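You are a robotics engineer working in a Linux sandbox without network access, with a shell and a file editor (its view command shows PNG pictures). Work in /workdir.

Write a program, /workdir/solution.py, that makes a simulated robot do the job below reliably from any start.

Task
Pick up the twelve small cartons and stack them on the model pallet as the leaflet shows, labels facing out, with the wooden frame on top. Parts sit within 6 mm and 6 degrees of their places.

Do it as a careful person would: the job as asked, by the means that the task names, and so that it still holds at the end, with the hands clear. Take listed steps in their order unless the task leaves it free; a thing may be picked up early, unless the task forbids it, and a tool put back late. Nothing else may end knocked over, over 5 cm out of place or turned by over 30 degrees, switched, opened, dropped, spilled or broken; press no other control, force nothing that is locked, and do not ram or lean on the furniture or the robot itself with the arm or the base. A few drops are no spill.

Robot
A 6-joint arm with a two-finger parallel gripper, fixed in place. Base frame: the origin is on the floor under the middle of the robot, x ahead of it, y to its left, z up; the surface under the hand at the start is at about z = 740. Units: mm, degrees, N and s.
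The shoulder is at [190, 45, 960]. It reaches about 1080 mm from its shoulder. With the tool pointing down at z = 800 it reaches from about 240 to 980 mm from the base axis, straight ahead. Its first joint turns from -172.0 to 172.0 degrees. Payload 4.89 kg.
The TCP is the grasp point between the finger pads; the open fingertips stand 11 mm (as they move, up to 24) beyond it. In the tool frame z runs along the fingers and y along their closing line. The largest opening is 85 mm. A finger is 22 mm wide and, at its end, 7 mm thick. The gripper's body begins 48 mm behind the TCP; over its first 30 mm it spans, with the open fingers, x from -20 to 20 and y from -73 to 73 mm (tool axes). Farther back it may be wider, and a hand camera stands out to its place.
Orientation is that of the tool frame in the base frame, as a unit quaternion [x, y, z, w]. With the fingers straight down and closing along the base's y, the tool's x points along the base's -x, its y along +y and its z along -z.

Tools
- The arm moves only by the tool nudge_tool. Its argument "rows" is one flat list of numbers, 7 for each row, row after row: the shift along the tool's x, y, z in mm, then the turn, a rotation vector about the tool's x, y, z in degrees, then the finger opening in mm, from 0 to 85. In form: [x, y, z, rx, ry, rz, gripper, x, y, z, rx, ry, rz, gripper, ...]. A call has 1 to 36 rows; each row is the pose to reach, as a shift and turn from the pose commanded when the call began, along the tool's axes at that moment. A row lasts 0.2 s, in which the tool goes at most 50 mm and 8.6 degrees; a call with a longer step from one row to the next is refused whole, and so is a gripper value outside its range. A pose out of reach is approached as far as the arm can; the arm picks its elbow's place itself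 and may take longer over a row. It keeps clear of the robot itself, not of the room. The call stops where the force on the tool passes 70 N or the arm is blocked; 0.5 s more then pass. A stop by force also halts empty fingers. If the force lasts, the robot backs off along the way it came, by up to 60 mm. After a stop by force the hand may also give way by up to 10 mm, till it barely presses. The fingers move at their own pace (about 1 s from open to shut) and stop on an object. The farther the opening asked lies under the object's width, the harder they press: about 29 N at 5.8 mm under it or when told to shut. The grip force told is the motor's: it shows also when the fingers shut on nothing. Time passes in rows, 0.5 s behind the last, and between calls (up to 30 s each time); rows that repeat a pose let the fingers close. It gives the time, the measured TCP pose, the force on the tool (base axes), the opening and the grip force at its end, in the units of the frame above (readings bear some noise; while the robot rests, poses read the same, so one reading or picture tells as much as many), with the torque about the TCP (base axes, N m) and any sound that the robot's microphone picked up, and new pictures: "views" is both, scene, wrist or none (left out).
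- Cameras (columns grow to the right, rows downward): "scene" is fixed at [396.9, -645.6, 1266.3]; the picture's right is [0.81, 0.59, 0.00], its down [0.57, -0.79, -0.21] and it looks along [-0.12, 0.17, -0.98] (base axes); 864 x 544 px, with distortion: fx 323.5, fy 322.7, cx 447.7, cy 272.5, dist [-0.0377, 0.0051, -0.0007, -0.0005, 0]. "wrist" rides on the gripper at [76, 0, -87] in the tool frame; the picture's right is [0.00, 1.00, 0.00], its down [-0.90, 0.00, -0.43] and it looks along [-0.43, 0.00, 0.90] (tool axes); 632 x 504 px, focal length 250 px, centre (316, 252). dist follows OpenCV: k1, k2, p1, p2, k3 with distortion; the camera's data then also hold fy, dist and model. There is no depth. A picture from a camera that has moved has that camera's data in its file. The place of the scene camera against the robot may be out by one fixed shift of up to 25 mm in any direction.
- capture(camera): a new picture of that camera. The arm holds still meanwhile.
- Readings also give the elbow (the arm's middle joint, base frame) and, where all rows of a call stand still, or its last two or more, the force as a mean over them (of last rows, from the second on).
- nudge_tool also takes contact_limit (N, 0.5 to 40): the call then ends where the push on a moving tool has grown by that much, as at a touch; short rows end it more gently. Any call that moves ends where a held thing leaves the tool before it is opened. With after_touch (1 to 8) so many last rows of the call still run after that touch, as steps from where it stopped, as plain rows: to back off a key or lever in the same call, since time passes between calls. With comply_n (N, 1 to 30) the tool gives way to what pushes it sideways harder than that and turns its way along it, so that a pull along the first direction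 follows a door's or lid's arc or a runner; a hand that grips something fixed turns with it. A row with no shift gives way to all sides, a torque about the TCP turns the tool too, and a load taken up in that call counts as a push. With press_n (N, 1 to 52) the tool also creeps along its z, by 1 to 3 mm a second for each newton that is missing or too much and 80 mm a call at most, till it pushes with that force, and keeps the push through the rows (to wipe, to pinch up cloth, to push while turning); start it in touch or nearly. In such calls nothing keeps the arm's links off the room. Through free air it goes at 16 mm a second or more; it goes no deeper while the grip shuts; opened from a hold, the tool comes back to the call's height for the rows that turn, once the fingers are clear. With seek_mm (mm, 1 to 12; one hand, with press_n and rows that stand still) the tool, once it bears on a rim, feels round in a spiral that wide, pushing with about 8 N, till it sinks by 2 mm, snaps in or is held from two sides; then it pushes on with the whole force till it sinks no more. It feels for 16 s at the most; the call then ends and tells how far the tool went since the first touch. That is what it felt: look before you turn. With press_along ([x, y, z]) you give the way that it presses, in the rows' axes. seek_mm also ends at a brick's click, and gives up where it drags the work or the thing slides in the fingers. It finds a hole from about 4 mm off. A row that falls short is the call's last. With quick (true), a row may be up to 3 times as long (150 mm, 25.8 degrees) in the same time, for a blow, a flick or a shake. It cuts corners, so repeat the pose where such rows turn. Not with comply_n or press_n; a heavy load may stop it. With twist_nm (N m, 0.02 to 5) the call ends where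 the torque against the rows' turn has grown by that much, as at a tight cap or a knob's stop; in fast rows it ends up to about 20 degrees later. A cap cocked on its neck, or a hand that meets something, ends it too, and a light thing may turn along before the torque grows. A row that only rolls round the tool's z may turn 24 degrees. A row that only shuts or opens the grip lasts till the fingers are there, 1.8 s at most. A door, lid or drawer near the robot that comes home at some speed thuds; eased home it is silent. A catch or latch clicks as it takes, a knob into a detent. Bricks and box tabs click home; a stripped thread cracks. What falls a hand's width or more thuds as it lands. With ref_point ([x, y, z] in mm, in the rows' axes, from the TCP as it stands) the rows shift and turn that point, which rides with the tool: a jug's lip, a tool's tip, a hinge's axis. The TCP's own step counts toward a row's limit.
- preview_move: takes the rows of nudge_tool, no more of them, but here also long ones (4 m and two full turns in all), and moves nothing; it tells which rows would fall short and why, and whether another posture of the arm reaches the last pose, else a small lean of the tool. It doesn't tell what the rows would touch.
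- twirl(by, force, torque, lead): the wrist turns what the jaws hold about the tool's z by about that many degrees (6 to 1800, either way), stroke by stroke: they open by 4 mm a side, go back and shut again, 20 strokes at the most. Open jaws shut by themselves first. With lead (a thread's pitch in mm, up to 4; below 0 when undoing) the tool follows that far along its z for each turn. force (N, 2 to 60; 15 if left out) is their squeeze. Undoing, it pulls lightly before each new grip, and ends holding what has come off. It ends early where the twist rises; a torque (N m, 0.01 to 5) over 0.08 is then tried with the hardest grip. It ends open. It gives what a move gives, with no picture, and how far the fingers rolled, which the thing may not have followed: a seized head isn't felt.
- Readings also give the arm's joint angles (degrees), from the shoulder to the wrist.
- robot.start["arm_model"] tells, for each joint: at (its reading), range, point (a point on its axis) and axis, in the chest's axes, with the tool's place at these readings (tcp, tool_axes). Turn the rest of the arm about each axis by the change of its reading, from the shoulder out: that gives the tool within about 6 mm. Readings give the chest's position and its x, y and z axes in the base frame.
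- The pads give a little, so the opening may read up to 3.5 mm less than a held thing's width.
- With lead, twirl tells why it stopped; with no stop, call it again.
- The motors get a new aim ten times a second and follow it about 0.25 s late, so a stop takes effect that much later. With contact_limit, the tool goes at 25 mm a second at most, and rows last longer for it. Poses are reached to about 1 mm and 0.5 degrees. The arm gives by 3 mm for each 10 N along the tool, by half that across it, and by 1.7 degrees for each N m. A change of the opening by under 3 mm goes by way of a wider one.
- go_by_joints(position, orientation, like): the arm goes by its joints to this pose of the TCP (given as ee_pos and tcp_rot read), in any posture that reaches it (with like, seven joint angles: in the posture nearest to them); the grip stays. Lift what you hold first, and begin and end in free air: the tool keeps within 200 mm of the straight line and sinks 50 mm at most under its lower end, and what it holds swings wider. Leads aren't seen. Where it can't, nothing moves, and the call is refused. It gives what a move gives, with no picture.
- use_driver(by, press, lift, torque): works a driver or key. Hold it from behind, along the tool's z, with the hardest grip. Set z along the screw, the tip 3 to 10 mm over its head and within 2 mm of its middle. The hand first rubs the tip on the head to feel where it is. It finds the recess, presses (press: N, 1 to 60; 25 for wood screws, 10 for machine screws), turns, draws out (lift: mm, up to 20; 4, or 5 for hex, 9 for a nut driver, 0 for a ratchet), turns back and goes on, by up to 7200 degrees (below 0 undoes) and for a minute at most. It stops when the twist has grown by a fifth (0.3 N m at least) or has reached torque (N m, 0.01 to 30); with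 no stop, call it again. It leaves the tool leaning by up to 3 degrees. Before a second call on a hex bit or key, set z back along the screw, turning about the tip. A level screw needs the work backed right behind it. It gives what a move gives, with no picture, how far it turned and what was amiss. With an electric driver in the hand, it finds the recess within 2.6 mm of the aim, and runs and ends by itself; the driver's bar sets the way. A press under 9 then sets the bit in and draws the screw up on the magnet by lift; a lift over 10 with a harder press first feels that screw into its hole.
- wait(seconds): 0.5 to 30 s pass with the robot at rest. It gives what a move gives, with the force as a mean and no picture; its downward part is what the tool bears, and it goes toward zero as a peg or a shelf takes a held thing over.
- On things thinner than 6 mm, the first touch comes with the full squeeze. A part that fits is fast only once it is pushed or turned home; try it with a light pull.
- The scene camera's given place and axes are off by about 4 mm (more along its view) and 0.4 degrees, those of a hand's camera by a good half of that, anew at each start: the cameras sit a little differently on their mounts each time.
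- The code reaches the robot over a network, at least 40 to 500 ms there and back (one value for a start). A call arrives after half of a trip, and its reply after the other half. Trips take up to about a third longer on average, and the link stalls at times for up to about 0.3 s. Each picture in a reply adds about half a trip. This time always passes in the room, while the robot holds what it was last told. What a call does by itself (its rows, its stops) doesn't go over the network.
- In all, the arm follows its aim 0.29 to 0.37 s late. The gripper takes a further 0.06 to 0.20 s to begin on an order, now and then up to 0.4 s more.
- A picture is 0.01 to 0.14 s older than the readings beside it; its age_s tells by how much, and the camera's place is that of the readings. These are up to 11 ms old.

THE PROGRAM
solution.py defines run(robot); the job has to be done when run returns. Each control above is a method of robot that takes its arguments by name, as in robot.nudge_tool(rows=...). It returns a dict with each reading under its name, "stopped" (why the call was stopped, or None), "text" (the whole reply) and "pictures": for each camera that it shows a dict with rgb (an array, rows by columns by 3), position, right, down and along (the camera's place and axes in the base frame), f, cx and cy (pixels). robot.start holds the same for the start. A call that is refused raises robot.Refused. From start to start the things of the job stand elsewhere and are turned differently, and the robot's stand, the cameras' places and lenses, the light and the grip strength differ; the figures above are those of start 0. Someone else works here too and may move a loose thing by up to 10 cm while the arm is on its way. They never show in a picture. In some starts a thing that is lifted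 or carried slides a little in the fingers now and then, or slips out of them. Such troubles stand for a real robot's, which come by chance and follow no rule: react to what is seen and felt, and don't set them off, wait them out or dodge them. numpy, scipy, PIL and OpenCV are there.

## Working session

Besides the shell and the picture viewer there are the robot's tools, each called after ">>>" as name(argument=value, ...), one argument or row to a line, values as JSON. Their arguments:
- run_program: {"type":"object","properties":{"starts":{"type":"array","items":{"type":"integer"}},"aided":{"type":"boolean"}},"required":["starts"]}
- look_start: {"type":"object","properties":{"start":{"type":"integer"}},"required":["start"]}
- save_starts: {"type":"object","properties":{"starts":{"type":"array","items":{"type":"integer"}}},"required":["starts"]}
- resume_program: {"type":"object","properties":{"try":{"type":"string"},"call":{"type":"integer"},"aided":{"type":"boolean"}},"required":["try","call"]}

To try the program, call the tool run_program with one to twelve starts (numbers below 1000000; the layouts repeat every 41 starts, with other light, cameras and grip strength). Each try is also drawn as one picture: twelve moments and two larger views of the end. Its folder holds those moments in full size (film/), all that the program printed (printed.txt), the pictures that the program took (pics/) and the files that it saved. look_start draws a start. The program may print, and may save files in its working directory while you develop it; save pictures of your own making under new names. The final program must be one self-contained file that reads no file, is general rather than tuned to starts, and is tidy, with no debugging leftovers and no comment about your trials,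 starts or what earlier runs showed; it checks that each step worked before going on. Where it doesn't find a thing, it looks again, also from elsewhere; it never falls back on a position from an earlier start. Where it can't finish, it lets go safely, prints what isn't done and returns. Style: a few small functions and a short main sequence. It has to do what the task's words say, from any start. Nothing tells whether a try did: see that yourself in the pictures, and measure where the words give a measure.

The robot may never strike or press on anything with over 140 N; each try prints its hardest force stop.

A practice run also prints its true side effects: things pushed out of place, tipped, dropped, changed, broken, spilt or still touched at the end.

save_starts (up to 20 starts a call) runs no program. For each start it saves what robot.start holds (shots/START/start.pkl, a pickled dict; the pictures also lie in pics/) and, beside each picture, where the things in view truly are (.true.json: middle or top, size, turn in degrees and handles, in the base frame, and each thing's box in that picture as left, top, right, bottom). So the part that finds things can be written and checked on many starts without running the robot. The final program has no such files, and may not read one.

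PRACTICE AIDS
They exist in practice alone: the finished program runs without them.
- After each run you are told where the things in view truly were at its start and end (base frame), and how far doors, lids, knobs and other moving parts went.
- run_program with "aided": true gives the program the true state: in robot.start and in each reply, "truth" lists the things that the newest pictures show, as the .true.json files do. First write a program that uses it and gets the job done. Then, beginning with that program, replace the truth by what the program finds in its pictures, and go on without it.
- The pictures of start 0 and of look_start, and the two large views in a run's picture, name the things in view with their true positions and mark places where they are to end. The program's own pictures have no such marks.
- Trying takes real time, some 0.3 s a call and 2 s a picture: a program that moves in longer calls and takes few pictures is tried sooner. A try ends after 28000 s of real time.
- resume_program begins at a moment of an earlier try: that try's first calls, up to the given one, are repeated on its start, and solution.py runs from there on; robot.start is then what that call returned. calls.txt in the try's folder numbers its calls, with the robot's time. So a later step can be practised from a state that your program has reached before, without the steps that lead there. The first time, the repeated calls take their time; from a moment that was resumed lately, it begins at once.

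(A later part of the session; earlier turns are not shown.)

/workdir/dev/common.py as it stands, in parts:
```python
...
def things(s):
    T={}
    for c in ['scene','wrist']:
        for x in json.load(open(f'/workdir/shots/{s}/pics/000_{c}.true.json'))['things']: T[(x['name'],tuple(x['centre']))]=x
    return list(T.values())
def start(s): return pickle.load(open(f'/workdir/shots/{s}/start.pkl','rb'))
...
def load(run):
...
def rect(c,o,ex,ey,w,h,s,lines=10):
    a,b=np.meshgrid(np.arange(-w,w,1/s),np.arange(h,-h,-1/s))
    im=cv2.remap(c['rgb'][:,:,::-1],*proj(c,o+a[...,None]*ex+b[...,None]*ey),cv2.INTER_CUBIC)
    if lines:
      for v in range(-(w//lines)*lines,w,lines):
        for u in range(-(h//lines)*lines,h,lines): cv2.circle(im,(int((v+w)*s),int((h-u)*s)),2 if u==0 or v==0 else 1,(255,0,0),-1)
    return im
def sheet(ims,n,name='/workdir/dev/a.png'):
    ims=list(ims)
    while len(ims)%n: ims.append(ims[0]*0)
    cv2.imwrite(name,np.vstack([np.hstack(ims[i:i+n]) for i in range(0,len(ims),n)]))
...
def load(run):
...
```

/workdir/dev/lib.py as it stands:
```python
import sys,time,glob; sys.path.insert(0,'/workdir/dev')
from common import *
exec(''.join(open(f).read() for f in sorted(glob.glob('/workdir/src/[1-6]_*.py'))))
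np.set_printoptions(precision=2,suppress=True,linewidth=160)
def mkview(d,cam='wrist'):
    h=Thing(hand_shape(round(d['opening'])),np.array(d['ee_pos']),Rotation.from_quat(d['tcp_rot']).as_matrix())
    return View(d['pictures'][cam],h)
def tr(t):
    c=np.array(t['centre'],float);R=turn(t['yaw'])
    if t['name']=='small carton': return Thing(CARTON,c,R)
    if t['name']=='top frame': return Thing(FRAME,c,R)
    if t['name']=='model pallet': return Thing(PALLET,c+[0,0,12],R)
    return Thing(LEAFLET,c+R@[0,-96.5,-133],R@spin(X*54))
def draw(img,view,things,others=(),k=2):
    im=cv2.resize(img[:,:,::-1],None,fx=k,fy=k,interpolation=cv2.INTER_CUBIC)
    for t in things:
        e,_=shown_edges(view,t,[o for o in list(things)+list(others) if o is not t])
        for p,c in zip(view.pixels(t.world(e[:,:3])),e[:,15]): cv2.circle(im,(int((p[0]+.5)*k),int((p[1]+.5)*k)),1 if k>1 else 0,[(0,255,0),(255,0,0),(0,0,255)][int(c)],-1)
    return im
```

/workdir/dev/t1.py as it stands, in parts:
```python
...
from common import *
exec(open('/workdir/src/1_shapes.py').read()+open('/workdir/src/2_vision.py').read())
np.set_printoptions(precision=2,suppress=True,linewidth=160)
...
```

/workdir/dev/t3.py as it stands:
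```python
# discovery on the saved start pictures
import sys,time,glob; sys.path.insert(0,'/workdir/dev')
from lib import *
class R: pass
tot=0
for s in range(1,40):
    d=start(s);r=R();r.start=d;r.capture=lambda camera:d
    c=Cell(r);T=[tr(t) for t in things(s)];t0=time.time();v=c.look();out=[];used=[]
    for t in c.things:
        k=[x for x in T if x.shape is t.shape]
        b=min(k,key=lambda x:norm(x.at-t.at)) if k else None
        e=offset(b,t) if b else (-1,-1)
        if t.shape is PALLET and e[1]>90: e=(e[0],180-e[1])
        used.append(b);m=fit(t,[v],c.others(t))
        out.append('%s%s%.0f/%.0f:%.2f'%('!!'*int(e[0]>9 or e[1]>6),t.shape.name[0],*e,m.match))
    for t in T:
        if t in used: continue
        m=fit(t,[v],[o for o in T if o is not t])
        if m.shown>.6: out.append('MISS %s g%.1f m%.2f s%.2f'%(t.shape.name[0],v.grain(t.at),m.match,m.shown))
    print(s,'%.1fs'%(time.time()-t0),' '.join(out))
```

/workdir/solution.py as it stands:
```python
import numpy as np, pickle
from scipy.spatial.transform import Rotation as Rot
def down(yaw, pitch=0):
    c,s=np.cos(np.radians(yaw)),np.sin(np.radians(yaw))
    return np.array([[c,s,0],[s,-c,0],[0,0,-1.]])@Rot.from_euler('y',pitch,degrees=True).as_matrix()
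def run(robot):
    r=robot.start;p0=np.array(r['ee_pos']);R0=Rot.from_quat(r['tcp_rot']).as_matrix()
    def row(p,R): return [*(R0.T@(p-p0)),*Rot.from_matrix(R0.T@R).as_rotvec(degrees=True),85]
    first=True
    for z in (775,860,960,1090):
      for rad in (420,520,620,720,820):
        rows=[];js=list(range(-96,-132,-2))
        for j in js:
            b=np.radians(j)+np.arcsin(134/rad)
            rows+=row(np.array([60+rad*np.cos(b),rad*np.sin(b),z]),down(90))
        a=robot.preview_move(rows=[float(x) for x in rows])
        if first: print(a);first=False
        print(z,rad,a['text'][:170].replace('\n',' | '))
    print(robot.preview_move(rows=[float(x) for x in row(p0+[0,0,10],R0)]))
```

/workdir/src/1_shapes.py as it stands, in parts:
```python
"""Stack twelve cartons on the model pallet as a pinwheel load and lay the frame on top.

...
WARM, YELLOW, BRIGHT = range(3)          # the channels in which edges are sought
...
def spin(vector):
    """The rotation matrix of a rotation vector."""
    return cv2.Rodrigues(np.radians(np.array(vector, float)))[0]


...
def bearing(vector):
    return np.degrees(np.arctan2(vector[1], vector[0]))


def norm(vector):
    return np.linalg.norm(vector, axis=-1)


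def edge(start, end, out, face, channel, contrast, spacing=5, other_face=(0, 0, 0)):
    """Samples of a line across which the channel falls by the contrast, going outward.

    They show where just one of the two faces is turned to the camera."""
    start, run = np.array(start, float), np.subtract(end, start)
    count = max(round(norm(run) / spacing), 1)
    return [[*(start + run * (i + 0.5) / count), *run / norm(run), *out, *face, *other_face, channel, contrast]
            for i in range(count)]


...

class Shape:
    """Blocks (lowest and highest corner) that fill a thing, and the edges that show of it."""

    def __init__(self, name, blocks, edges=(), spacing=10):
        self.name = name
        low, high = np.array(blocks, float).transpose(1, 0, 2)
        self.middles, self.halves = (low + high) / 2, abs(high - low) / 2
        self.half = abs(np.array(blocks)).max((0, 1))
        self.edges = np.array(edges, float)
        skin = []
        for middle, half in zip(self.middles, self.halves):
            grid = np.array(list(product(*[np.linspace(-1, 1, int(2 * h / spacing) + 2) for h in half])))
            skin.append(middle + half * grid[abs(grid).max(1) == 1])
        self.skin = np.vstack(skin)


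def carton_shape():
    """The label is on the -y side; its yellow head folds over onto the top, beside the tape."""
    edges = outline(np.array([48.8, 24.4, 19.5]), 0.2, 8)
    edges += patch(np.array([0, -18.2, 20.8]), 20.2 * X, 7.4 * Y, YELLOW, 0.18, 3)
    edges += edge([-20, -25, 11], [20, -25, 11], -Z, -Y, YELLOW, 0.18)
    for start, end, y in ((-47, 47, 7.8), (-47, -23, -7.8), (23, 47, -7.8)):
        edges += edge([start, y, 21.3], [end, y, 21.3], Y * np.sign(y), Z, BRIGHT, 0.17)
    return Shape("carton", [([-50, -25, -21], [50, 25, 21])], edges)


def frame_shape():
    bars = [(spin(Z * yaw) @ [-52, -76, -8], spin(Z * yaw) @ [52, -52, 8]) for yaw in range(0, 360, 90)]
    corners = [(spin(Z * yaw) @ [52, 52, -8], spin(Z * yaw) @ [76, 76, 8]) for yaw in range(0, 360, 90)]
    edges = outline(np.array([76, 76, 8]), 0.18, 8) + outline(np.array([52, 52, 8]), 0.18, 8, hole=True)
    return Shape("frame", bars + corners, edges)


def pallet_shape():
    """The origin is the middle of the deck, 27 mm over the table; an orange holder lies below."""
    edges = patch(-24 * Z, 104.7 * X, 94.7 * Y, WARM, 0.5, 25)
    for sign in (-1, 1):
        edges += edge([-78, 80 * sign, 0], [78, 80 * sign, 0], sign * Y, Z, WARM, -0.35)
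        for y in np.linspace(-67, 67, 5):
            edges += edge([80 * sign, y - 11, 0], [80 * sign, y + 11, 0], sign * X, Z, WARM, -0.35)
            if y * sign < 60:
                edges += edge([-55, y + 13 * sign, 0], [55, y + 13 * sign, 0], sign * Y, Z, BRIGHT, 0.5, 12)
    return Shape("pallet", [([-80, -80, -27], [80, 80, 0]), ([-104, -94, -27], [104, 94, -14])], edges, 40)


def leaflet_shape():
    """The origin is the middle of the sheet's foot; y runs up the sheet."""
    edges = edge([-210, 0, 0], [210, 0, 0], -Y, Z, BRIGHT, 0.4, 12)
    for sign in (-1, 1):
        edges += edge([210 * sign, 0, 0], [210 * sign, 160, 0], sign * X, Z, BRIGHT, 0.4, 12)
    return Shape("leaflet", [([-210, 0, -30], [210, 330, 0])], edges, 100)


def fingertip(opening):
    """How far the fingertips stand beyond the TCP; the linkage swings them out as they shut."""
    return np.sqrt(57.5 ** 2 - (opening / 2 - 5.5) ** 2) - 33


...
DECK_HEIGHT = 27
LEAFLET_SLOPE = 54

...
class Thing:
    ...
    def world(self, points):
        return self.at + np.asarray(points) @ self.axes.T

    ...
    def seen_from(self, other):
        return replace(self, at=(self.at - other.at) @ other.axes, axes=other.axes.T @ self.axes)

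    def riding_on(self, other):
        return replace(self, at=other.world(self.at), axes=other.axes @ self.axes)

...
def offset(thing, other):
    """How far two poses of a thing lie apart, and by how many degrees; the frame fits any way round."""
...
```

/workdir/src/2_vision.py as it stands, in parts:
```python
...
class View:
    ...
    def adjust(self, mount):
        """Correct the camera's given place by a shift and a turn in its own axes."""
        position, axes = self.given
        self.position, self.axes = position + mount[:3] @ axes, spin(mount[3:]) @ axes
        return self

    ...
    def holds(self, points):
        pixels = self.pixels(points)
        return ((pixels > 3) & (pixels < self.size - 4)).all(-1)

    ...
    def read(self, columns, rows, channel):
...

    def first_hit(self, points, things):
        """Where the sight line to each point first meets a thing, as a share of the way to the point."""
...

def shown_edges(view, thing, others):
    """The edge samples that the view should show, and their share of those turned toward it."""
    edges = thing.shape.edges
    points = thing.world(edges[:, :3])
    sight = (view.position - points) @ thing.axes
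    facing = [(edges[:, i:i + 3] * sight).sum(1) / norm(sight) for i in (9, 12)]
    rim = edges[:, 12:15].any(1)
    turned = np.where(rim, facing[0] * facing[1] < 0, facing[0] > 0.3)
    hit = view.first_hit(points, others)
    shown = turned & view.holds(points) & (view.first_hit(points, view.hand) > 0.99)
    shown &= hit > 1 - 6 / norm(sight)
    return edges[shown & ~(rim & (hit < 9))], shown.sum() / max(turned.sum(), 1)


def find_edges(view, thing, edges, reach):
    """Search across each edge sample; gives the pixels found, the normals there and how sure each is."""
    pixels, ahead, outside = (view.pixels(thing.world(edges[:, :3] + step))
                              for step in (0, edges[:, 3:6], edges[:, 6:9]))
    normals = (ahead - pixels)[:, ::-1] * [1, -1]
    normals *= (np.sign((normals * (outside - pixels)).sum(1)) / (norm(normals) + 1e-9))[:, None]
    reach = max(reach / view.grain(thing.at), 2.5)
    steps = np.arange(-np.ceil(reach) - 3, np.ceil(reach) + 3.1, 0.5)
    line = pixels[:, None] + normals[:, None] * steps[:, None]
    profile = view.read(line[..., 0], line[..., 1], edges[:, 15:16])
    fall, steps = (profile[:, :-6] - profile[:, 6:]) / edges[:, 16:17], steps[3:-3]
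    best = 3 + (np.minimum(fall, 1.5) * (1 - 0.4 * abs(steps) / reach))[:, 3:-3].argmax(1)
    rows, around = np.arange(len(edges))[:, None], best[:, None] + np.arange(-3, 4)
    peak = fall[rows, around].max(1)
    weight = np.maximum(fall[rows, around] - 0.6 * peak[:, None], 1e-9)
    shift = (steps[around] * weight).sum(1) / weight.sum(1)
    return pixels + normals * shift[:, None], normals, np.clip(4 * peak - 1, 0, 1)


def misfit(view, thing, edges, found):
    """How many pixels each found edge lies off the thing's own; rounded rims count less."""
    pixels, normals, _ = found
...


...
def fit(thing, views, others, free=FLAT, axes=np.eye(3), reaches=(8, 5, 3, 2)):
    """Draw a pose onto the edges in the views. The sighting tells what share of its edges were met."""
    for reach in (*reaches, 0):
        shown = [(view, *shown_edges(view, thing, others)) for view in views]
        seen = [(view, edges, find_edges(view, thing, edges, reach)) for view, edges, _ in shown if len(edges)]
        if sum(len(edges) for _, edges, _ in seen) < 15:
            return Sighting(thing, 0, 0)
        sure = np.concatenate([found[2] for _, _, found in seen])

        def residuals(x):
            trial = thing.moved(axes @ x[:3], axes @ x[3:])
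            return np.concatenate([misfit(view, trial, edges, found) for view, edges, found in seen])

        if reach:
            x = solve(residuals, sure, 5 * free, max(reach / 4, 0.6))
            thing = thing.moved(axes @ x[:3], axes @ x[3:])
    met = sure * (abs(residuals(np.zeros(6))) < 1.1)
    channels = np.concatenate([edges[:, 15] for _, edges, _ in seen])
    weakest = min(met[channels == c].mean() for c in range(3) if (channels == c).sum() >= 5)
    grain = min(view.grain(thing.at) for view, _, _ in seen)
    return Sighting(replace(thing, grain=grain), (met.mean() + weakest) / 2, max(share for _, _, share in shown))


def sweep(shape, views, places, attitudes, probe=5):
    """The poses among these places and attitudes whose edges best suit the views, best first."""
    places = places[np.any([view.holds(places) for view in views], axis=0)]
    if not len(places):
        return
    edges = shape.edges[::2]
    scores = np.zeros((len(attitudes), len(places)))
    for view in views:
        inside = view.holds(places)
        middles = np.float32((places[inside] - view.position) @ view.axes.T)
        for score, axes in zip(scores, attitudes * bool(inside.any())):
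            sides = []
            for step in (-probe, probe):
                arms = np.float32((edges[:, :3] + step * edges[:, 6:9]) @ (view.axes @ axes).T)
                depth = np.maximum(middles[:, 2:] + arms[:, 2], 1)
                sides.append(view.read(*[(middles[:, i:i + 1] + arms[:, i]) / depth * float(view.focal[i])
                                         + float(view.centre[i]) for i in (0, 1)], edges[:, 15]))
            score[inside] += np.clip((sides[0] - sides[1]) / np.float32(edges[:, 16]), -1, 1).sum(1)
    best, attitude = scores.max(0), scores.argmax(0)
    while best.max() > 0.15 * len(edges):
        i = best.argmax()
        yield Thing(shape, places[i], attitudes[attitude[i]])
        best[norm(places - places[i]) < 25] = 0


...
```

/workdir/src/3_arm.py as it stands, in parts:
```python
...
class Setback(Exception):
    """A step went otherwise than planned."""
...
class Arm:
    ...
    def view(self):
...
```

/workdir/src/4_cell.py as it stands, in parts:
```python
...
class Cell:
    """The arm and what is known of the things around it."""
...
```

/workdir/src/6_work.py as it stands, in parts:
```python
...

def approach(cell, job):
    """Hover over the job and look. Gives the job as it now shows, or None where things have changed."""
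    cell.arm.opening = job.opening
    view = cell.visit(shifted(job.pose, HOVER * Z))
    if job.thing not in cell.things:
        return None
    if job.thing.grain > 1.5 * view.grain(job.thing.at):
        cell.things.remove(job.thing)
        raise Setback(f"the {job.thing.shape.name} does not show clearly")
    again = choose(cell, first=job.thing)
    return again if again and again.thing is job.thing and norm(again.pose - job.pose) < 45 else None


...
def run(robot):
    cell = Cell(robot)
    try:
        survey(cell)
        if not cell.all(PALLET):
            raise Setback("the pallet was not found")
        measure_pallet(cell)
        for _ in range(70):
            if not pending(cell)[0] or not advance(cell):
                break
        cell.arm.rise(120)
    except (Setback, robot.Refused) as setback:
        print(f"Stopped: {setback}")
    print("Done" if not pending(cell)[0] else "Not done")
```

View /workdir/dev/a.png

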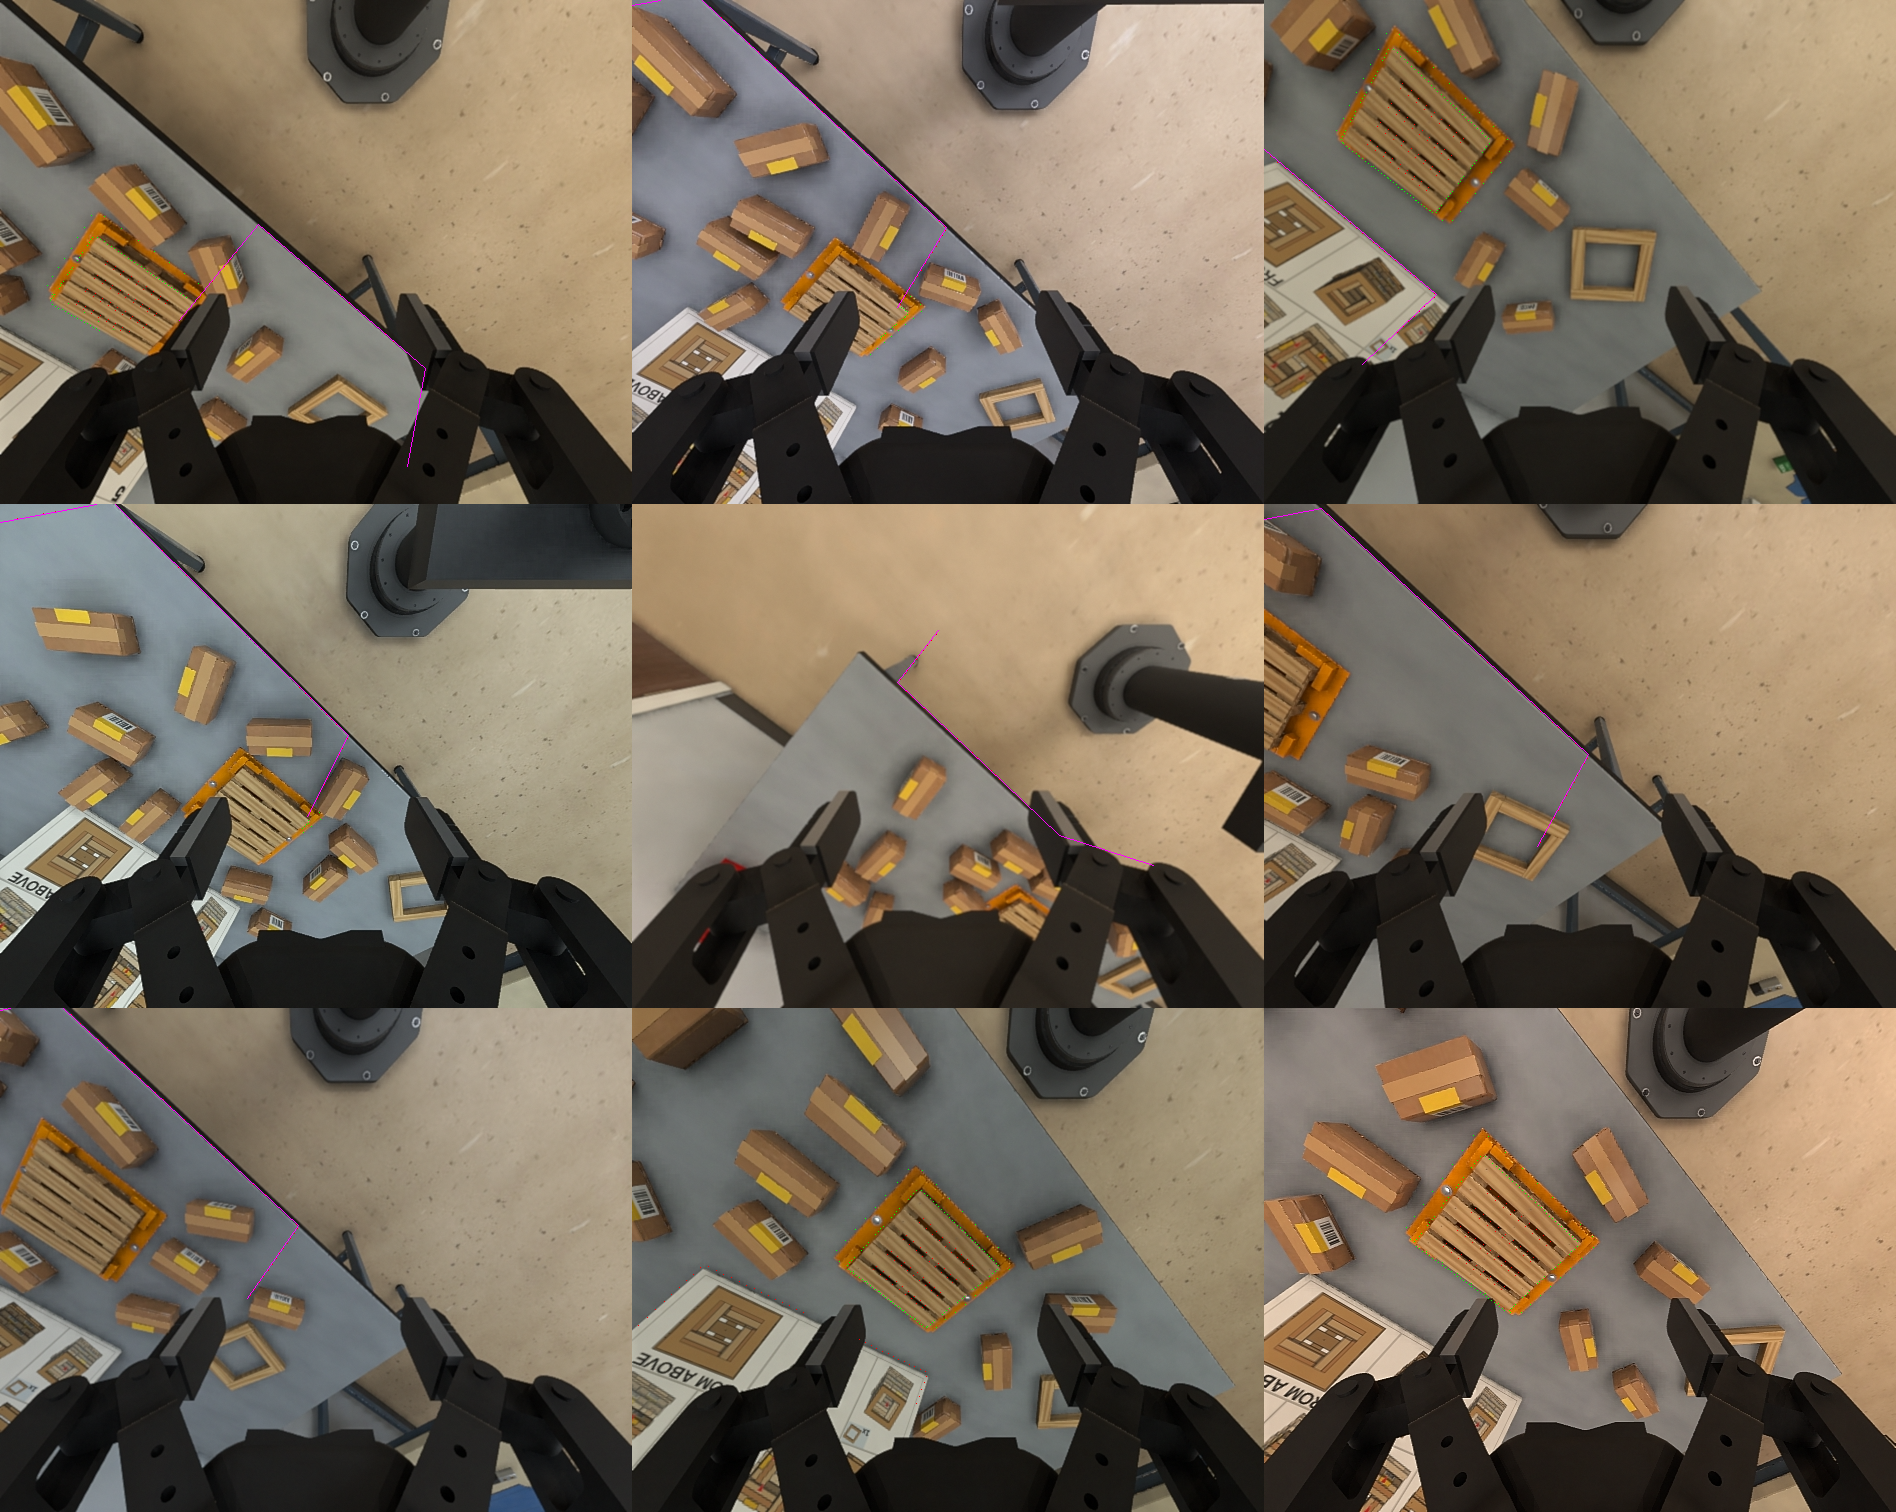

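```bash
cd /workdir/dev; cat > t4.py <<'E'
from lib import *
for s in (1,5,7,10,11,12,20,24,28,37):
    d=start(s);v=mkview(d);T=[tr(t) for t in things(s)];P=[t for t in T if t.shape is PALLET][0];O=[t for t in T if t is not P]
    f=fit(P,[v],O);e,_=shown_edges(v,f.thing,O);fo=find_edges(v,f.thing,e,0);m=misfit(v,f.thing,e,fo)
    out=[]
    for c in (0.5,-0.35):
      for ch in (0,2):
        for o in (X,-X,Y,-Y):
            k=(e[:,16]==c)&(e[:,15]==ch)&(e[:,6:9]@o>.5)
            if k.any(): out.append('%.1f/%.1f'%(fo[2][k].mean(),np.median(m[k])))
      out.append('|')
    print(s,'%.2f'%f.match,np.round((v.position-P.at)@P.axes),*out)
L=load('007_start0');m=np.array([.9,1.91,-1.65,-.08,.22,-.02])
Lf=[tr(t) for d in L for t in d['truth'] if t['name']=='leaflet'][0];print(Lf.at,Lf.axes,[t for d in L for t in d['truth'] if t['name']=='leaflet'][0])
V=[mkview(d).adjust(m) for d in L[:30]]
f=fit(Lf,V,[],FREE,reaches=(10,8,8,5,3,3));print(f.match,f.thing.at,f.thing.seen_from(Lf).at,np.degrees(np.arcsin(f.thing.axes[2,1])),bearing(f.thing.axes[:,0]))
t=f.thing
ims=[rect(c,t.world([0,160,0]),t.axes[:,0],t.axes[:,1],230,190,2,20) for c in (L[1]['pictures']['wrist'],start(37)['pictures']['scene'])]
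t=[tr(t) for t in things(37) if t['name']=='leaflet'][0];t=f.thing.seen_from(Lf).riding_on(t)
ims[1]=rect(start(37)['pictures']['scene'],t.world([0,160,0]),t.axes[:,0],t.axes[:,1],230,190,2,20)
sheet(ims,2)
E
python t4.py
```

```text
1 0.35 [ 300. -238.  316.] 1.0/2.6 0.1/-3.8 0.3/-3.7 1.0/0.1 1.0/-0.1 0.9/0.1 | 1.0/-0.2 0.0/3.0 0.0/3.0 0.8/-3.1 |
5 0.44 [-194. -151.  330.] 1.0/0.3 1.0/-0.1 0.5/-2.0 1.0/0.2 1.0/-0.9 1.0/-0.5 | 0.9/-0.6 0.9/-2.7 0.1/3.1 0.9/-3.7 |
7 0.52 [-205. -120.  368.] 1.0/-0.1 1.0/-0.3 0.6/-1.2 1.0/0.0 1.0/-0.6 1.0/-0.3 | 0.9/-1.0 0.8/-2.5 0.4/1.0 1.0/-2.0 |
10 0.55 [   9. -169.  315.] 1.0/0.8 1.0/1.3 0.5/-2.2 1.0/1.0 1.0/-0.5 1.0/-0.6 | 1.0/0.2 0.9/0.6 0.0/-3.0 0.9/-1.7 |
11 0.34 [ 256. -256.  334.] 1.0/1.6 0.3/-1.6 0.2/-3.7 1.0/0.1 1.0/-0.2 1.0/-0.1 | 1.0/-0.2 0.0/3.0 0.0/3.5 0.5/-1.5 |
12 0.45 [-193. -223.  395.] 1.0/-0.1 1.0/-0.5 0.3/-1.9 1.0/0.1 1.0/-0.6 1.0/-0.3 | 1.0/-0.4 0.9/-2.0 0.0/3.6 0.7/-3.1 |
20 0.61 [ 200. -190.  395.] 1.0/0.5 1.0/-0.6 0.5/-1.2 1.0/0.3 1.0/-0.3 1.0/-0.1 | 1.0/-0.4 0.9/0.0 0.1/3.4 1.0/-2.8 |
24 0.59 [  63. -176.  358.] 1.0/0.2 1.0/0.2 0.5/-2.6 1.0/0.2 1.0/-0.6 1.0/-0.3 | 1.0/-0.4 0.9/-0.6 0.0/3.4 1.0/-2.6 |
28 0.58 [ -96. -203.  398.] 1.0/0.4 1.0/0.4 0.5/-1.7 1.0/0.4 1.0/-0.5 1.0/-0.3 | 0.9/-0.4 1.0/-0.3 0.0/3.7 1.0/-3.6 |
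37 0.62 [  92. -144.  325.] 1.0/0.4 1.0/0.3 0.4/-1.5 1.0/0.5 1.0/-0.7 1.0/-0.2 | 1.0/-0.3 0.9/-0.4 0.1/4.0 1.0/-1.6 |
[ 534.42 -667.19  740.  ] [[-0.68  0.43 -0.59]
 [-0.73 -0.4   0.55]
 [ 0.    0.81  0.59]] {'name': 'leaflet', 'centre': [605.0, -733.0, 873.0], 'size': [420.0, 193.0, 265.0], 'yaw': -133.0, 'tilt': 0, 'foot_top_z': [740.0, 1005.0]}
0.9784172661870504 [ 534.95 -668.85  745.68] [0.86 5.49 2.11] 60.384426405624104 -132.95918467423954
```

View /workdir/dev/a.png

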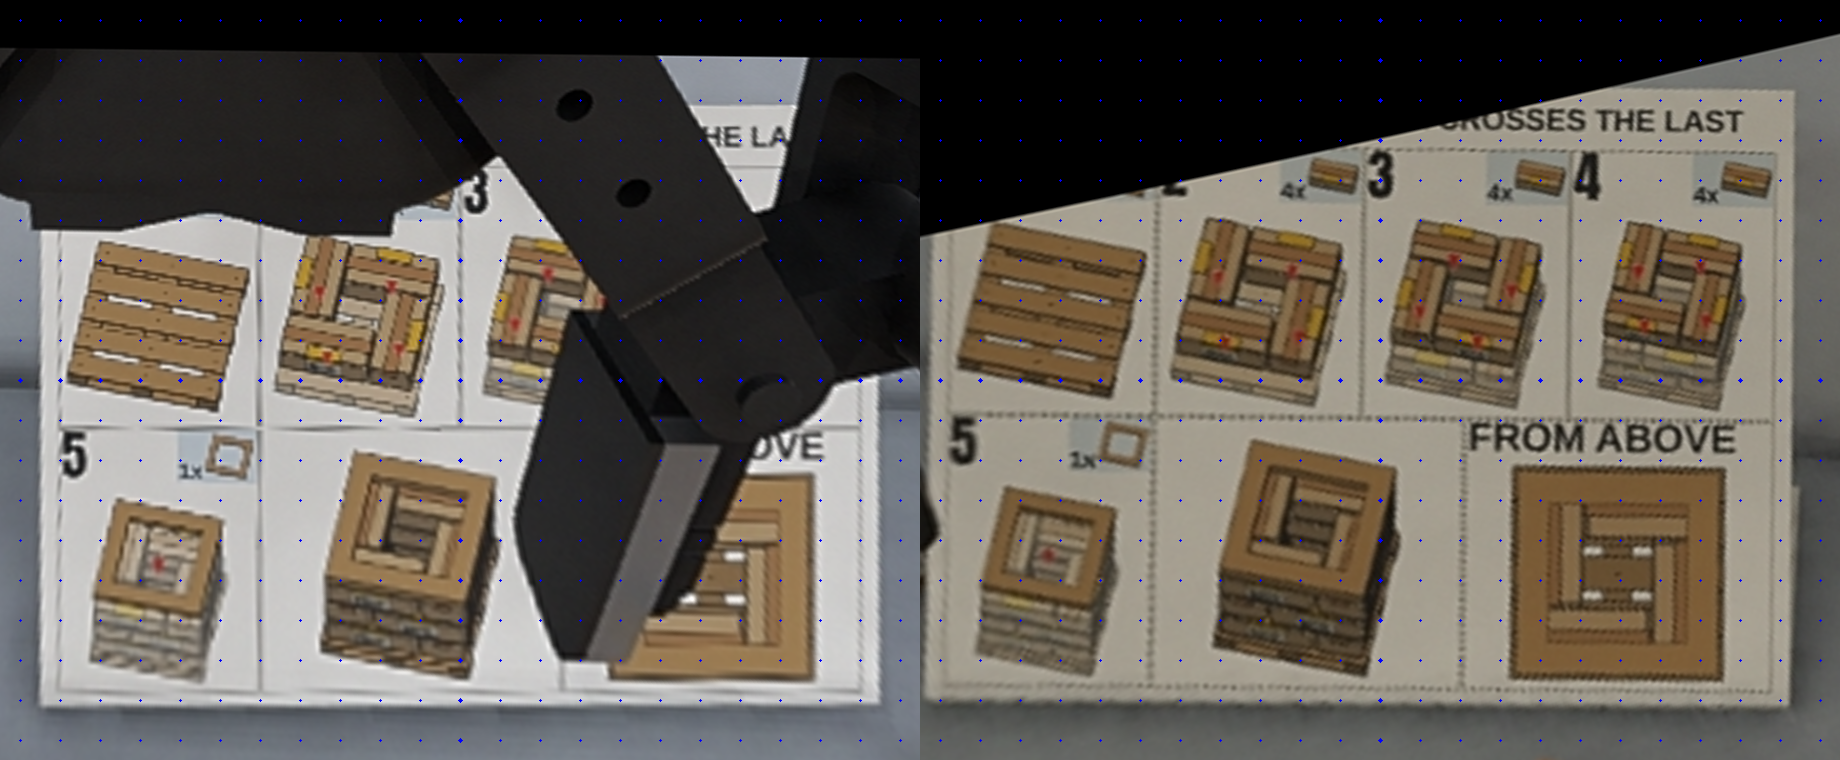

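```bash
cd /workdir; python - <<'E'
p='src/1_shapes.py';s=open(p).read()
a=s.index('def edge(');b=s.index('class Shape:')
s=s[:a]+'''EDGE = [(name, float, 3) for name in ("point", "run", "out", "face", "other_face")]
EDGE += [("channel", int), ("contrast", float), ("rim", bool)]


def edge(start, end, out, faces, channel, contrast, spacing=5, rim=False):
    """Samples of a line across which the channel falls by the contrast, going outward.

    They show where just one of its faces is turned to the camera. A rim shows only against the table."""
    start, run = np.array(start, float), np.subtract(end, start)
    count = max(round(norm(run) / spacing), 1)
    return [(start + run * (i + 0.5) / count, run / norm(run), out, *[*faces, 0][:2], channel, contrast, rim)
            for i in range(count)]


def outline(half, contrast, hole=False):
    """The rims of a block, or those of an upright hole through it."""
    edges = []
    for (a, b), sign_a, sign_b in product(combinations(np.eye(3), 2), (-1, 1), (-1, 1)):
        middle, run = (sign_a * a + sign_b * b) * half, np.cross(a, b) * half
        faces = [sign_a * a * (-1 if hole else 1), sign_b * b]
        if b[2] or not hole:
            edges += edge(middle - run, middle + run, sum(faces), faces, WARM, contrast, 8, rim=True)
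    return edges


'''+s[b:]
s=s.replace("self.edges = np.array(edges, float)","self.edges = np.array(list(edges), EDGE).view(np.recarray)")
a=s.index('def carton_shape');b=s.index('def fingertip')
s=s[:a]+'''def carton_shape():
    """The label is on the -y side; its yellow head folds over onto the top, beside the tape."""
    edges = outline([48.8, 24.4, 19.5], 0.2)
    edges += edge([-20, -10.8, 21], [20, -10.8, 21], Y, [Z], YELLOW, 0.18, 3)
    edges += edge([-20, -25.4, 20.6], [20, -25.4, 20.6], Z - Y, [Z, -Y], YELLOW, 0.18, 3)
    edges += edge([-20, -25, 11], [20, -25, 11], -Z, [-Y], YELLOW, 0.18)
    for side in (-1, 1):
        edges += edge([20.2 * side, -25, 21], [20.2 * side, -11, 21], side * X, [Z], YELLOW, 0.18, 2)
        edges += edge([20.2 * side, -25, 11], [20.2 * side, -25, 20], side * X, [-Y], YELLOW, 0.18, 3)
    for start, end, y in ((-47, 47, 7.8), (-47, -23, -7.8), (23, 47, -7.8)):
        edges += edge([start, y, 21.3], [end, y, 21.3], Y * np.sign(y), [Z], BRIGHT, 0.17)
    return Shape("carton", [([-50, -25, -21], [50, 25, 21])], edges)


def frame_shape():
    bars = [(spin(Z * yaw) @ [-76, -76, -8], spin(Z * yaw) @ [52, -52, 8]) for yaw in range(0, 360, 90)]
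    return Shape("frame", bars, outline([76, 76, 8], 0.18) + outline([52, 52, 8], 0.18, hole=True))


def pallet_shape():
    """The origin is the middle of the deck. Its five boards show against the orange holder below."""
    edges, holder = [], np.array([104.7, 94.7, 0])
    for sign in (-1, 1):
        for out, run in ((sign * X, Y), (sign * Y, X)):
            middle = out * holder - 24 * Z
            edges += edge(middle - run * holder, middle + run * holder, out, [(out + Z) * 0.7], WARM, 0.5, 20)
        edges += edge([-78, 80.4 * sign, 0], [78, 80.4 * sign, 0], sign * Y, [sign * Y, sign * Y + 0.35 * Z], WARM, -0.35)
        for y in np.linspace(-67, 67, 5):
            edges += edge([80.3 * sign, y - 11, 0], [80.3 * sign, y + 11, 0], sign * X, [sign * X, sign * X + 0.7 * Z],
                          WARM, -0.35)
            if y * sign < 60:
                edges += edge([-55, y + 13.2 * sign, 0], [55, y + 13.2 * sign, 0], sign * Y, [Z], BRIGHT, 0.5, 12)
    return Shape("pallet", [([-80, -80, -27], [80, 80, 0]), ([-104, -94, -27], [104, 94, -14])], edges, 40)


def leaflet_shape():
    """The origin is the middle of the foot of its stand; y runs up the leaning sheet."""
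    edges = edge([-210, 6, 1], [210, 6, 1], -Y, [Z], BRIGHT, 0.35, 14)
    for sign in (-1, 1):
        edges += edge([210 * sign, 6, 1], [210 * sign, 110, 1], sign * X, [Z], BRIGHT, 0.35, 3.5)
    return Shape("leaflet", [([-210, 0, -30], [210, 305, 0]), ([-210, 60, -150], [210, 200, 0])], edges, 60)


'''+s[b:]
s=s.replace("LEAFLET_SLOPE = 54","LEAFLET_SLOPE = 60")
open(p,'w').write(s)
p='src/2_vision.py';s=open(p).read()
a=s.index('def shown_edges');b=s.index('    reach = max(reach / view.grain')
s=s[:a]+'''def shown_edges(view, thing, others):
    """The edge samples that the view should show, and their share of those turned toward it."""
    edges = thing.shape.edges
    points = thing.world(edges.point)
    sight = (view.position - points) @ thing.axes
    facing, other_facing = ((face * sight).sum(1) / norm(sight) for face in (edges.face, edges.other_face))
    turned = np.where(edges.other_face.any(1), facing * other_facing < 0, facing > 0.3)
    hit = view.first_hit(points, others)
    shown = turned & view.holds(points) & (view.first_hit(points, view.hand) > 0.99) & (hit > 1 - 6 / norm(sight))
    return edges[shown & ~(edges.rim & np.isfinite(hit))], shown.sum() / max(turned.sum(), 1)


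def find_edges(view, thing, edges, reach):
    """Search across each edge sample; gives the pixels found, the normals there and how sure each is."""
    pixels, ahead, outside = (view.pixels(thing.world(edges.point + step)) for step in (0, edges.run, edges.out))
    normals = (ahead - pixels)[:, ::-1] * [1, -1]
    normals *= (np.sign((normals * (outside - pixels)).sum(1)) / (norm(normals) + 1e-9))[:, None]
'''+s[b:]
s=s.replace("edges[:, 15:16]","edges.channel[:, None]").replace("edges[:, 16:17]","edges.contrast[:, None]").replace("edges[:, :3]","edges.point").replace("edges[:, 12:15].any(1)","edges.rim").replace("edges[:, 15]","edges.channel").replace("edges[:, 16]","edges.contrast").replace("edges[:, 6:9]","edges.out")
open(p,'w').write(s)
p='dev/lib.py';s=open(p).read()
s=s.replace("e[:,:3]","e.point").replace("e[:,15]","e.channel").replace("spin(X*54)","spin(X*60)")
open(p,'w').write(s)
E
cd dev; sed -i 's/range(1,40)/range(int(sys.argv[1]),40,2)/' t3.py; export OMP_NUM_THREADS=1 OPENBLAS_NUM_THREADS=1; (python t3.py 1 > o1.txt & python t3.py 2 > o2.txt; wait); sort -n o1.txt o2.txt
```

```text
1 4.9s p3/0:0.91 c2/0:0.99 c3/1:0.91 c3/1:0.95 c3/1:0.97 c3/0:0.96 c3/0:0.92 c2/2:0.86 c3/0:0.86 c3/0:0.92
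2 8.0s p-1/-1:0.95 c5/1:0.98 c5/0:0.99 c4/0:0.99 f7/0:0.96
3 7.3s p4/0:0.93 c1/0:0.88 c4/0:0.94 c2/0:0.88 c7/0:0.85
4 7.9s c4/1:0.93 c4/0:0.96 c4/1:0.88 c4/0:0.96
5 6.0s p4/0:0.99 c3/0:0.89 c4/0:0.88 c3/0:0.97 f4/0:0.98
6 6.9s p6/0:0.94 c2/0:0.98 c4/1:1.00 c3/1:0.99 c6/0:0.93 c4/0:0.72 c6/0:0.91 c6/0:0.93
7 7.9s p3/0:0.99 c2/0:0.99 c2/0:0.97 c2/0:0.94 c4/0:0.95 c3/0:0.94 f3/0:0.98
8 9.8s c2/0:0.97 c1/0:0.95 c1/0:0.94 c1/1:0.84 c2/1:0.98 c1/1:0.70
9 12.1s c2/0:0.94 c3/0:1.00 c2/1:0.99 c3/0:0.99 c2/1:0.93 c2/0:0.97 c3/1:0.96 c4/1:1.00 c2/1:0.77
10 6.9s p4/0:0.82 c2/0:0.99 c4/1:0.99 c5/1:0.98 c4/0:0.90 c1/0:0.97 c5/0:0.99 c5/1:0.93 c6/0:0.93
11 6.4s p2/0:0.95 c2/0:1.00 c2/0:0.98 c3/0:0.96 c2/0:1.00 c2/0:0.93 c2/0:0.98 c2/0:0.93
12 9.9s p3/0:0.95 c3/0:0.98 c3/0:0.98 c3/0:0.96 c2/0:0.90 c2/0:0.94 f4/1:0.96
13 10.9s p4/0:0.88 c4/1:0.95 c2/1:0.90 c2/0:0.95 c3/0:0.91 c6/0:0.95 c3/1:0.94 f1/1:0.97
14 8.2s p3/0:0.93 c1/0:1.00 c2/0:0.97 c2/0:0.99 c5/0:0.97 c0/0:0.99 c1/0:0.98 c2/0:0.83 c1/0:0.97 c1/0:0.98 c3/1:0.92 c3/1:0.92
15 6.8s p7/0:0.94 c2/0:0.99 c5/0:0.97 c3/0:0.96 c3/0:0.86 c4/0:0.94 c5/0:0.97 c4/0:0.93 c6/0:0.74
16 8.0s p1/0:0.96 c1/0:0.99 c2/0:0.92 c0/0:0.97 c1/0:0.89 c2/0:0.83 c1/0:0.90 c0/0:0.95 c1/0:0.96 c1/0:0.92
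17 6.2s p3/0:0.93 c2/0:0.91 c1/1:0.95 c2/0:0.95 c2/0:0.97 c3/0:0.94
18 7.2s p-1/-1:0.92 c5/0:0.98 c2/0:0.90 c4/0:0.90 c4/0:0.97 c3/0:0.98 c4/0:0.93 c3/0:0.84 c6/0:0.98 c4/0:0.97 c2/0:0.98
19 7.7s p-1/-1:0.93 c2/0:0.90 c2/1:0.92 c5/0:0.88 c0/1:0.98 c2/0:0.99 c3/0:0.93 c2/1:0.89 c3/0:0.96 c5/0:0.88 c3/0:0.93
20 6.6s p4/0:0.96 c3/0:1.00 c3/0:0.99 c4/1:0.92 c4/0:0.96 c3/0:0.96 c2/0:0.92 c3/0:0.98 c4/0:0.89 c4/0:0.93 l-1/-1:1.00
21 6.2s p1/0:0.97 c1/0:0.92 c1/1:0.99 c1/0:0.91 c2/0:0.88 c1/1:0.97 c2/0:0.94 c2/0:0.99 c2/0:0.94 c3/0:0.94 l-1/-1:0.98
22 6.5s c5/1:0.99 c5/0:0.97 c4/0:0.88 f4/0:0.86
23 7.5s p-1/-1:0.91 c2/0:0.99 c3/0:0.92 c2/0:0.90 c2/0:0.97 c5/0:0.95 c5/0:0.95
24 5.8s p1/0:0.96 c2/0:0.88 c0/1:0.99 c1/0:0.97 c1/0:0.96 c2/0:0.97 c2/0:0.96 c2/0:0.94 c1/0:0.92
25 5.5s p4/0:0.93 c4/0:1.00 c3/1:0.98 c3/0:0.80 c3/1:0.96 c4/0:0.97 c3/1:0.94 c3/0:0.98 c2/1:0.99 c4/0:0.91 c4/0:0.96
26 5.3s p2/0:0.93 c3/0:0.98 c4/1:0.94 c3/0:0.95 c2/0:0.99 c2/0:0.98 c4/0:0.91 c3/1:0.90 c2/0:0.84 c2/1:0.88 c4/2:0.94
27 6.0s p-1/-1:0.92 c4/0:0.92 c4/0:0.91 c5/0:1.00 c4/0:0.99 c9/1:0.97 c7/0:0.94 c7/0:0.98 c5/0:1.00
28 6.5s p1/0:0.96 c1/0:1.00 c2/0:0.98 c1/0:1.00 c2/0:0.97 c1/0:0.98 c0/0:0.94 c1/0:0.94 f1/0:0.96
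29 5.2s c1/0:0.91 c1/0:0.99 c1/0:0.98 c1/0:0.98 c1/0:0.96 c1/0:0.96 c2/0:0.93 c2/0:0.96 c2/0:0.93
30 6.1s p-1/-1:0.90 c2/0:0.96 c3/0:0.85 c4/0:0.95 c6/1:0.93 c3/0:0.96 c1/0:0.89 c4/1:0.87 c2/0:0.93
31 5.0s c5/1:0.96 !!c9/0:0.83 c8/0:0.86 !!c10/0:0.77
32 5.9s c5/0:0.96 c5/0:0.96 c6/0:0.94 f5/1:0.97
33 5.2s c1/0:0.99 c2/0:0.99 c3/0:0.98 c1/0:0.96 c1/0:0.89 c2/0:0.91
34 5.4s c4/0:0.97 c1/1:0.99 c3/0:0.92 c4/0:0.99 c3/0:0.95 c5/0:0.97 c5/1:0.96 MISS p g2.1 m0.93 s0.61
35 6.5s p-1/-1:0.95 c3/0:0.91 c3/0:0.93 c3/1:0.92 c3/0:0.98 c3/0:0.92 c2/0:0.97 f3/0:0.96
36 6.5s c1/0:0.98 c1/0:0.90 c1/0:0.98 c2/0:0.91 f2/0:0.97
37 4.9s p4/0:0.95 c4/0:1.00 c4/1:0.98 c4/0:0.99 c4/0:0.99 c2/1:0.98 c4/0:0.90 MISS l g2.0 m0.99 s0.74
38 5.9s c3/0:0.88 c4/0:0.91 c3/0:0.91 c5/0:0.77 MISS c g2.1 m0.64 s0.61
39 5.8s p4/0:0.95 c5/0:0.98 c3/0:1.00 c3/0:0.97 c3/0:0.99 c5/0:1.00 c5/1:0.99 f4/0:0.97
```

```bash
cd /workdir; cat > dev/tail.py <<'E'


# ================= development wrapper
import pickle, time, traceback
np.set_printoptions(precision=1, suppress=True, linewidth=200)
_LOG = []
class _Proxy:
    def __init__(s, r):
        s.r, s.start, s.Refused, s.last = r, r.start, r.Refused, r.start
    def __getattr__(s, name):
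        def call(**k):
            r = s.last = getattr(s.r, name)(**k)
            d = {a: b for a, b in r.items() if a != 'pictures'}
            d['tag'] = '/'.join(f.name for f in traceback.extract_stack()[:-1] if f.name in _NAMES)
            d['args'] = k
            d['cams'] = {c: {a: b for a, b in p.items() if a != 'rgb'} for c, p in (r.get('pictures') or {}).items()}
            c = _C[0]
            d['state'] = dict(things=[(t.shape.name, t.at, t.axes, t.grain) for t in c.things], mount=c.mount, table=c.table, held=c.held and (c.held.shape.name, c.held.at.copy(), c.held.axes), homes=c.homes)
            _LOG.append(d)
            extra = [l[:140] for l in r['text'].split('\n') if any(w in l for w in ('reach', 'sound', 'thud', 'heard')) or 'stopped' in l and 'as was asked' not in l]
            if extra: print('  #', len(_LOG), r['time_s'], d['tag'], r['ee_pos'], r['opening'], r['force'], extra)
            return r
        return call
_NAMES = {'survey', 'measure_pallet', 'search', 'approach', 'pick', 'put', 'push', 'let_go', 'rise', 'grip', 'visit'}
_C = []
_init = Cell.__init__
def _i(s, r): _init(s, r); _C[:] = [s]
Cell.__init__ = _i
def _truth(c, t):
    n = {'carton': 'small carton', 'frame': 'top frame', 'pallet': 'model pallet', 'leaflet': 'leaflet'}[t.shape.name]
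    T = [x for x in c.arm.robot.last.get('truth', []) if x['name'] == n]
    if not T: return ''
    x = min(T, key=lambda x: norm(np.array(x['centre']) - t.at))
    m = 90 if t.shape is FRAME else 360
    return 'err %s %.1f tilt %s/%.0f' % (t.at - x['centre'], (bearing(t.axes[:, 0]) - x['yaw'] + m / 2) % m - m / 2, x['tilt'], np.degrees(np.arccos(min(t.axes[2, 2], 1))))
_look = Cell.look
def _l(s, *a, **k):
    before = {t: t.at for t in s.things}; h = s.held
    try: return _look(s, *a, **k)
    finally:
        lost = ['%s%s' % (t.shape.name, t.at) for t in before if t not in s.things]
        new = ['%s%s %s' % (t.shape.name, t.at, _truth(s, t)) for t in s.things if t not in before]
        far = ['%s%s' % (t.at, t.at - before[t]) for t in s.things if t in before and norm(t.at - before[t]) > 10]
        if s.homes and (lost or new or far): print('  look', len(_LOG), 'LOST' * bool(lost), *lost, 'NEW' * bool(new), *new, 'MOVED' * bool(far), *far)
        elif not s.homes: print('  look', len(_LOG), s.arm.pose, 'lost', len(lost), 'new', len(new))
        if h and s.held: print('  held', len(_LOG), s.held.at - h.at, '%.1f' % offset(h, s.held)[1], _truth(s, s.held.riding_on(s.arm.hand)))
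Cell.look = _l
def _wrap(name):
    f = globals()[name]
    def g(cell, job, *a):
        print(name.upper(), len(_LOG), _LOG[-1]['time_s'], job.thing.shape.name, job.pose, job.opening, job.held.at if name == 'pick' else job.shift, _truth(cell, job.thing))
        return f(cell, job, *a)
    globals()[name] = g
_wrap('pick'); _wrap('push')
_put = put
def put(cell, place, *a):
    ok = _put(cell, place, *a)
    t = min(cell.things, key=lambda t: norm(t.at - place.at))
    print('  put', len(_LOG), ok, *(('seen off', t.at - place.at, '%.1f' % offset(t, place)[1], 'grain %.1f' % t.grain, 'place', _truth(cell, place)) if ok else ()))
    return ok
_mp = measure_pallet
def measure_pallet(cell):
    _mp(cell); p = cell.all(PALLET)[0]
    print('CAL', len(_LOG), p.at, np.round(bearing(p.axes[:, 0]), 2), 'mount', np.round(cell.mount, 2).tolist(), _truth(cell, p), [len(cell.all(s)) for s in (CARTON, FRAME, LEAFLET)])
    if _ONLY_SURVEY: raise Setback('survey only')
_run = run
def run(robot):
    t0 = time.time()
    try: _run(_Proxy(robot))
    finally:
        print('END', len(_LOG), _LOG and _LOG[-1]['time_s'], 'real %.0f cpu %.0f' % (time.time() - t0, time.process_time()))
        pickle.dump(_LOG, open('log.pkl', 'wb'))
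E
cat > dev/build.sh <<'E'
#!/bin/bash
cd /workdir
for f in src/[1-6]_*.py; do cat $f; echo; done | cat -s | python -c "
import sys,re
s=sys.stdin.read().rstrip()+'\n'
s=re.sub(r'\n+(?=(def |class |@dataclass|@cache|# -----))',r'\n\n\n',s)
s=re.sub(r'(@dataclass\(eq=False\)|@cache)\n+',r'\1\n',s)
s=re.sub(r'(?<=\n)((?:def|class) .*\n(?:(?: .*)?\n)*? .*\n)\n(?=[A-Z])',r'\1\n\n',s)
sys.stdout.write(s)" > solution.py
if [ "$1" != final ]; then cat dev/tail.py >> solution.py; echo "_ONLY_SURVEY = $([ "$1" = survey ] && echo True || echo False)" >> solution.py; fi
python -c "import ast;ast.parse(open('solution.py').read())"; wc -l solution.py
E
chmod +x dev/build.sh; dev/build.sh survey
```

```text
1012 solution.py
```

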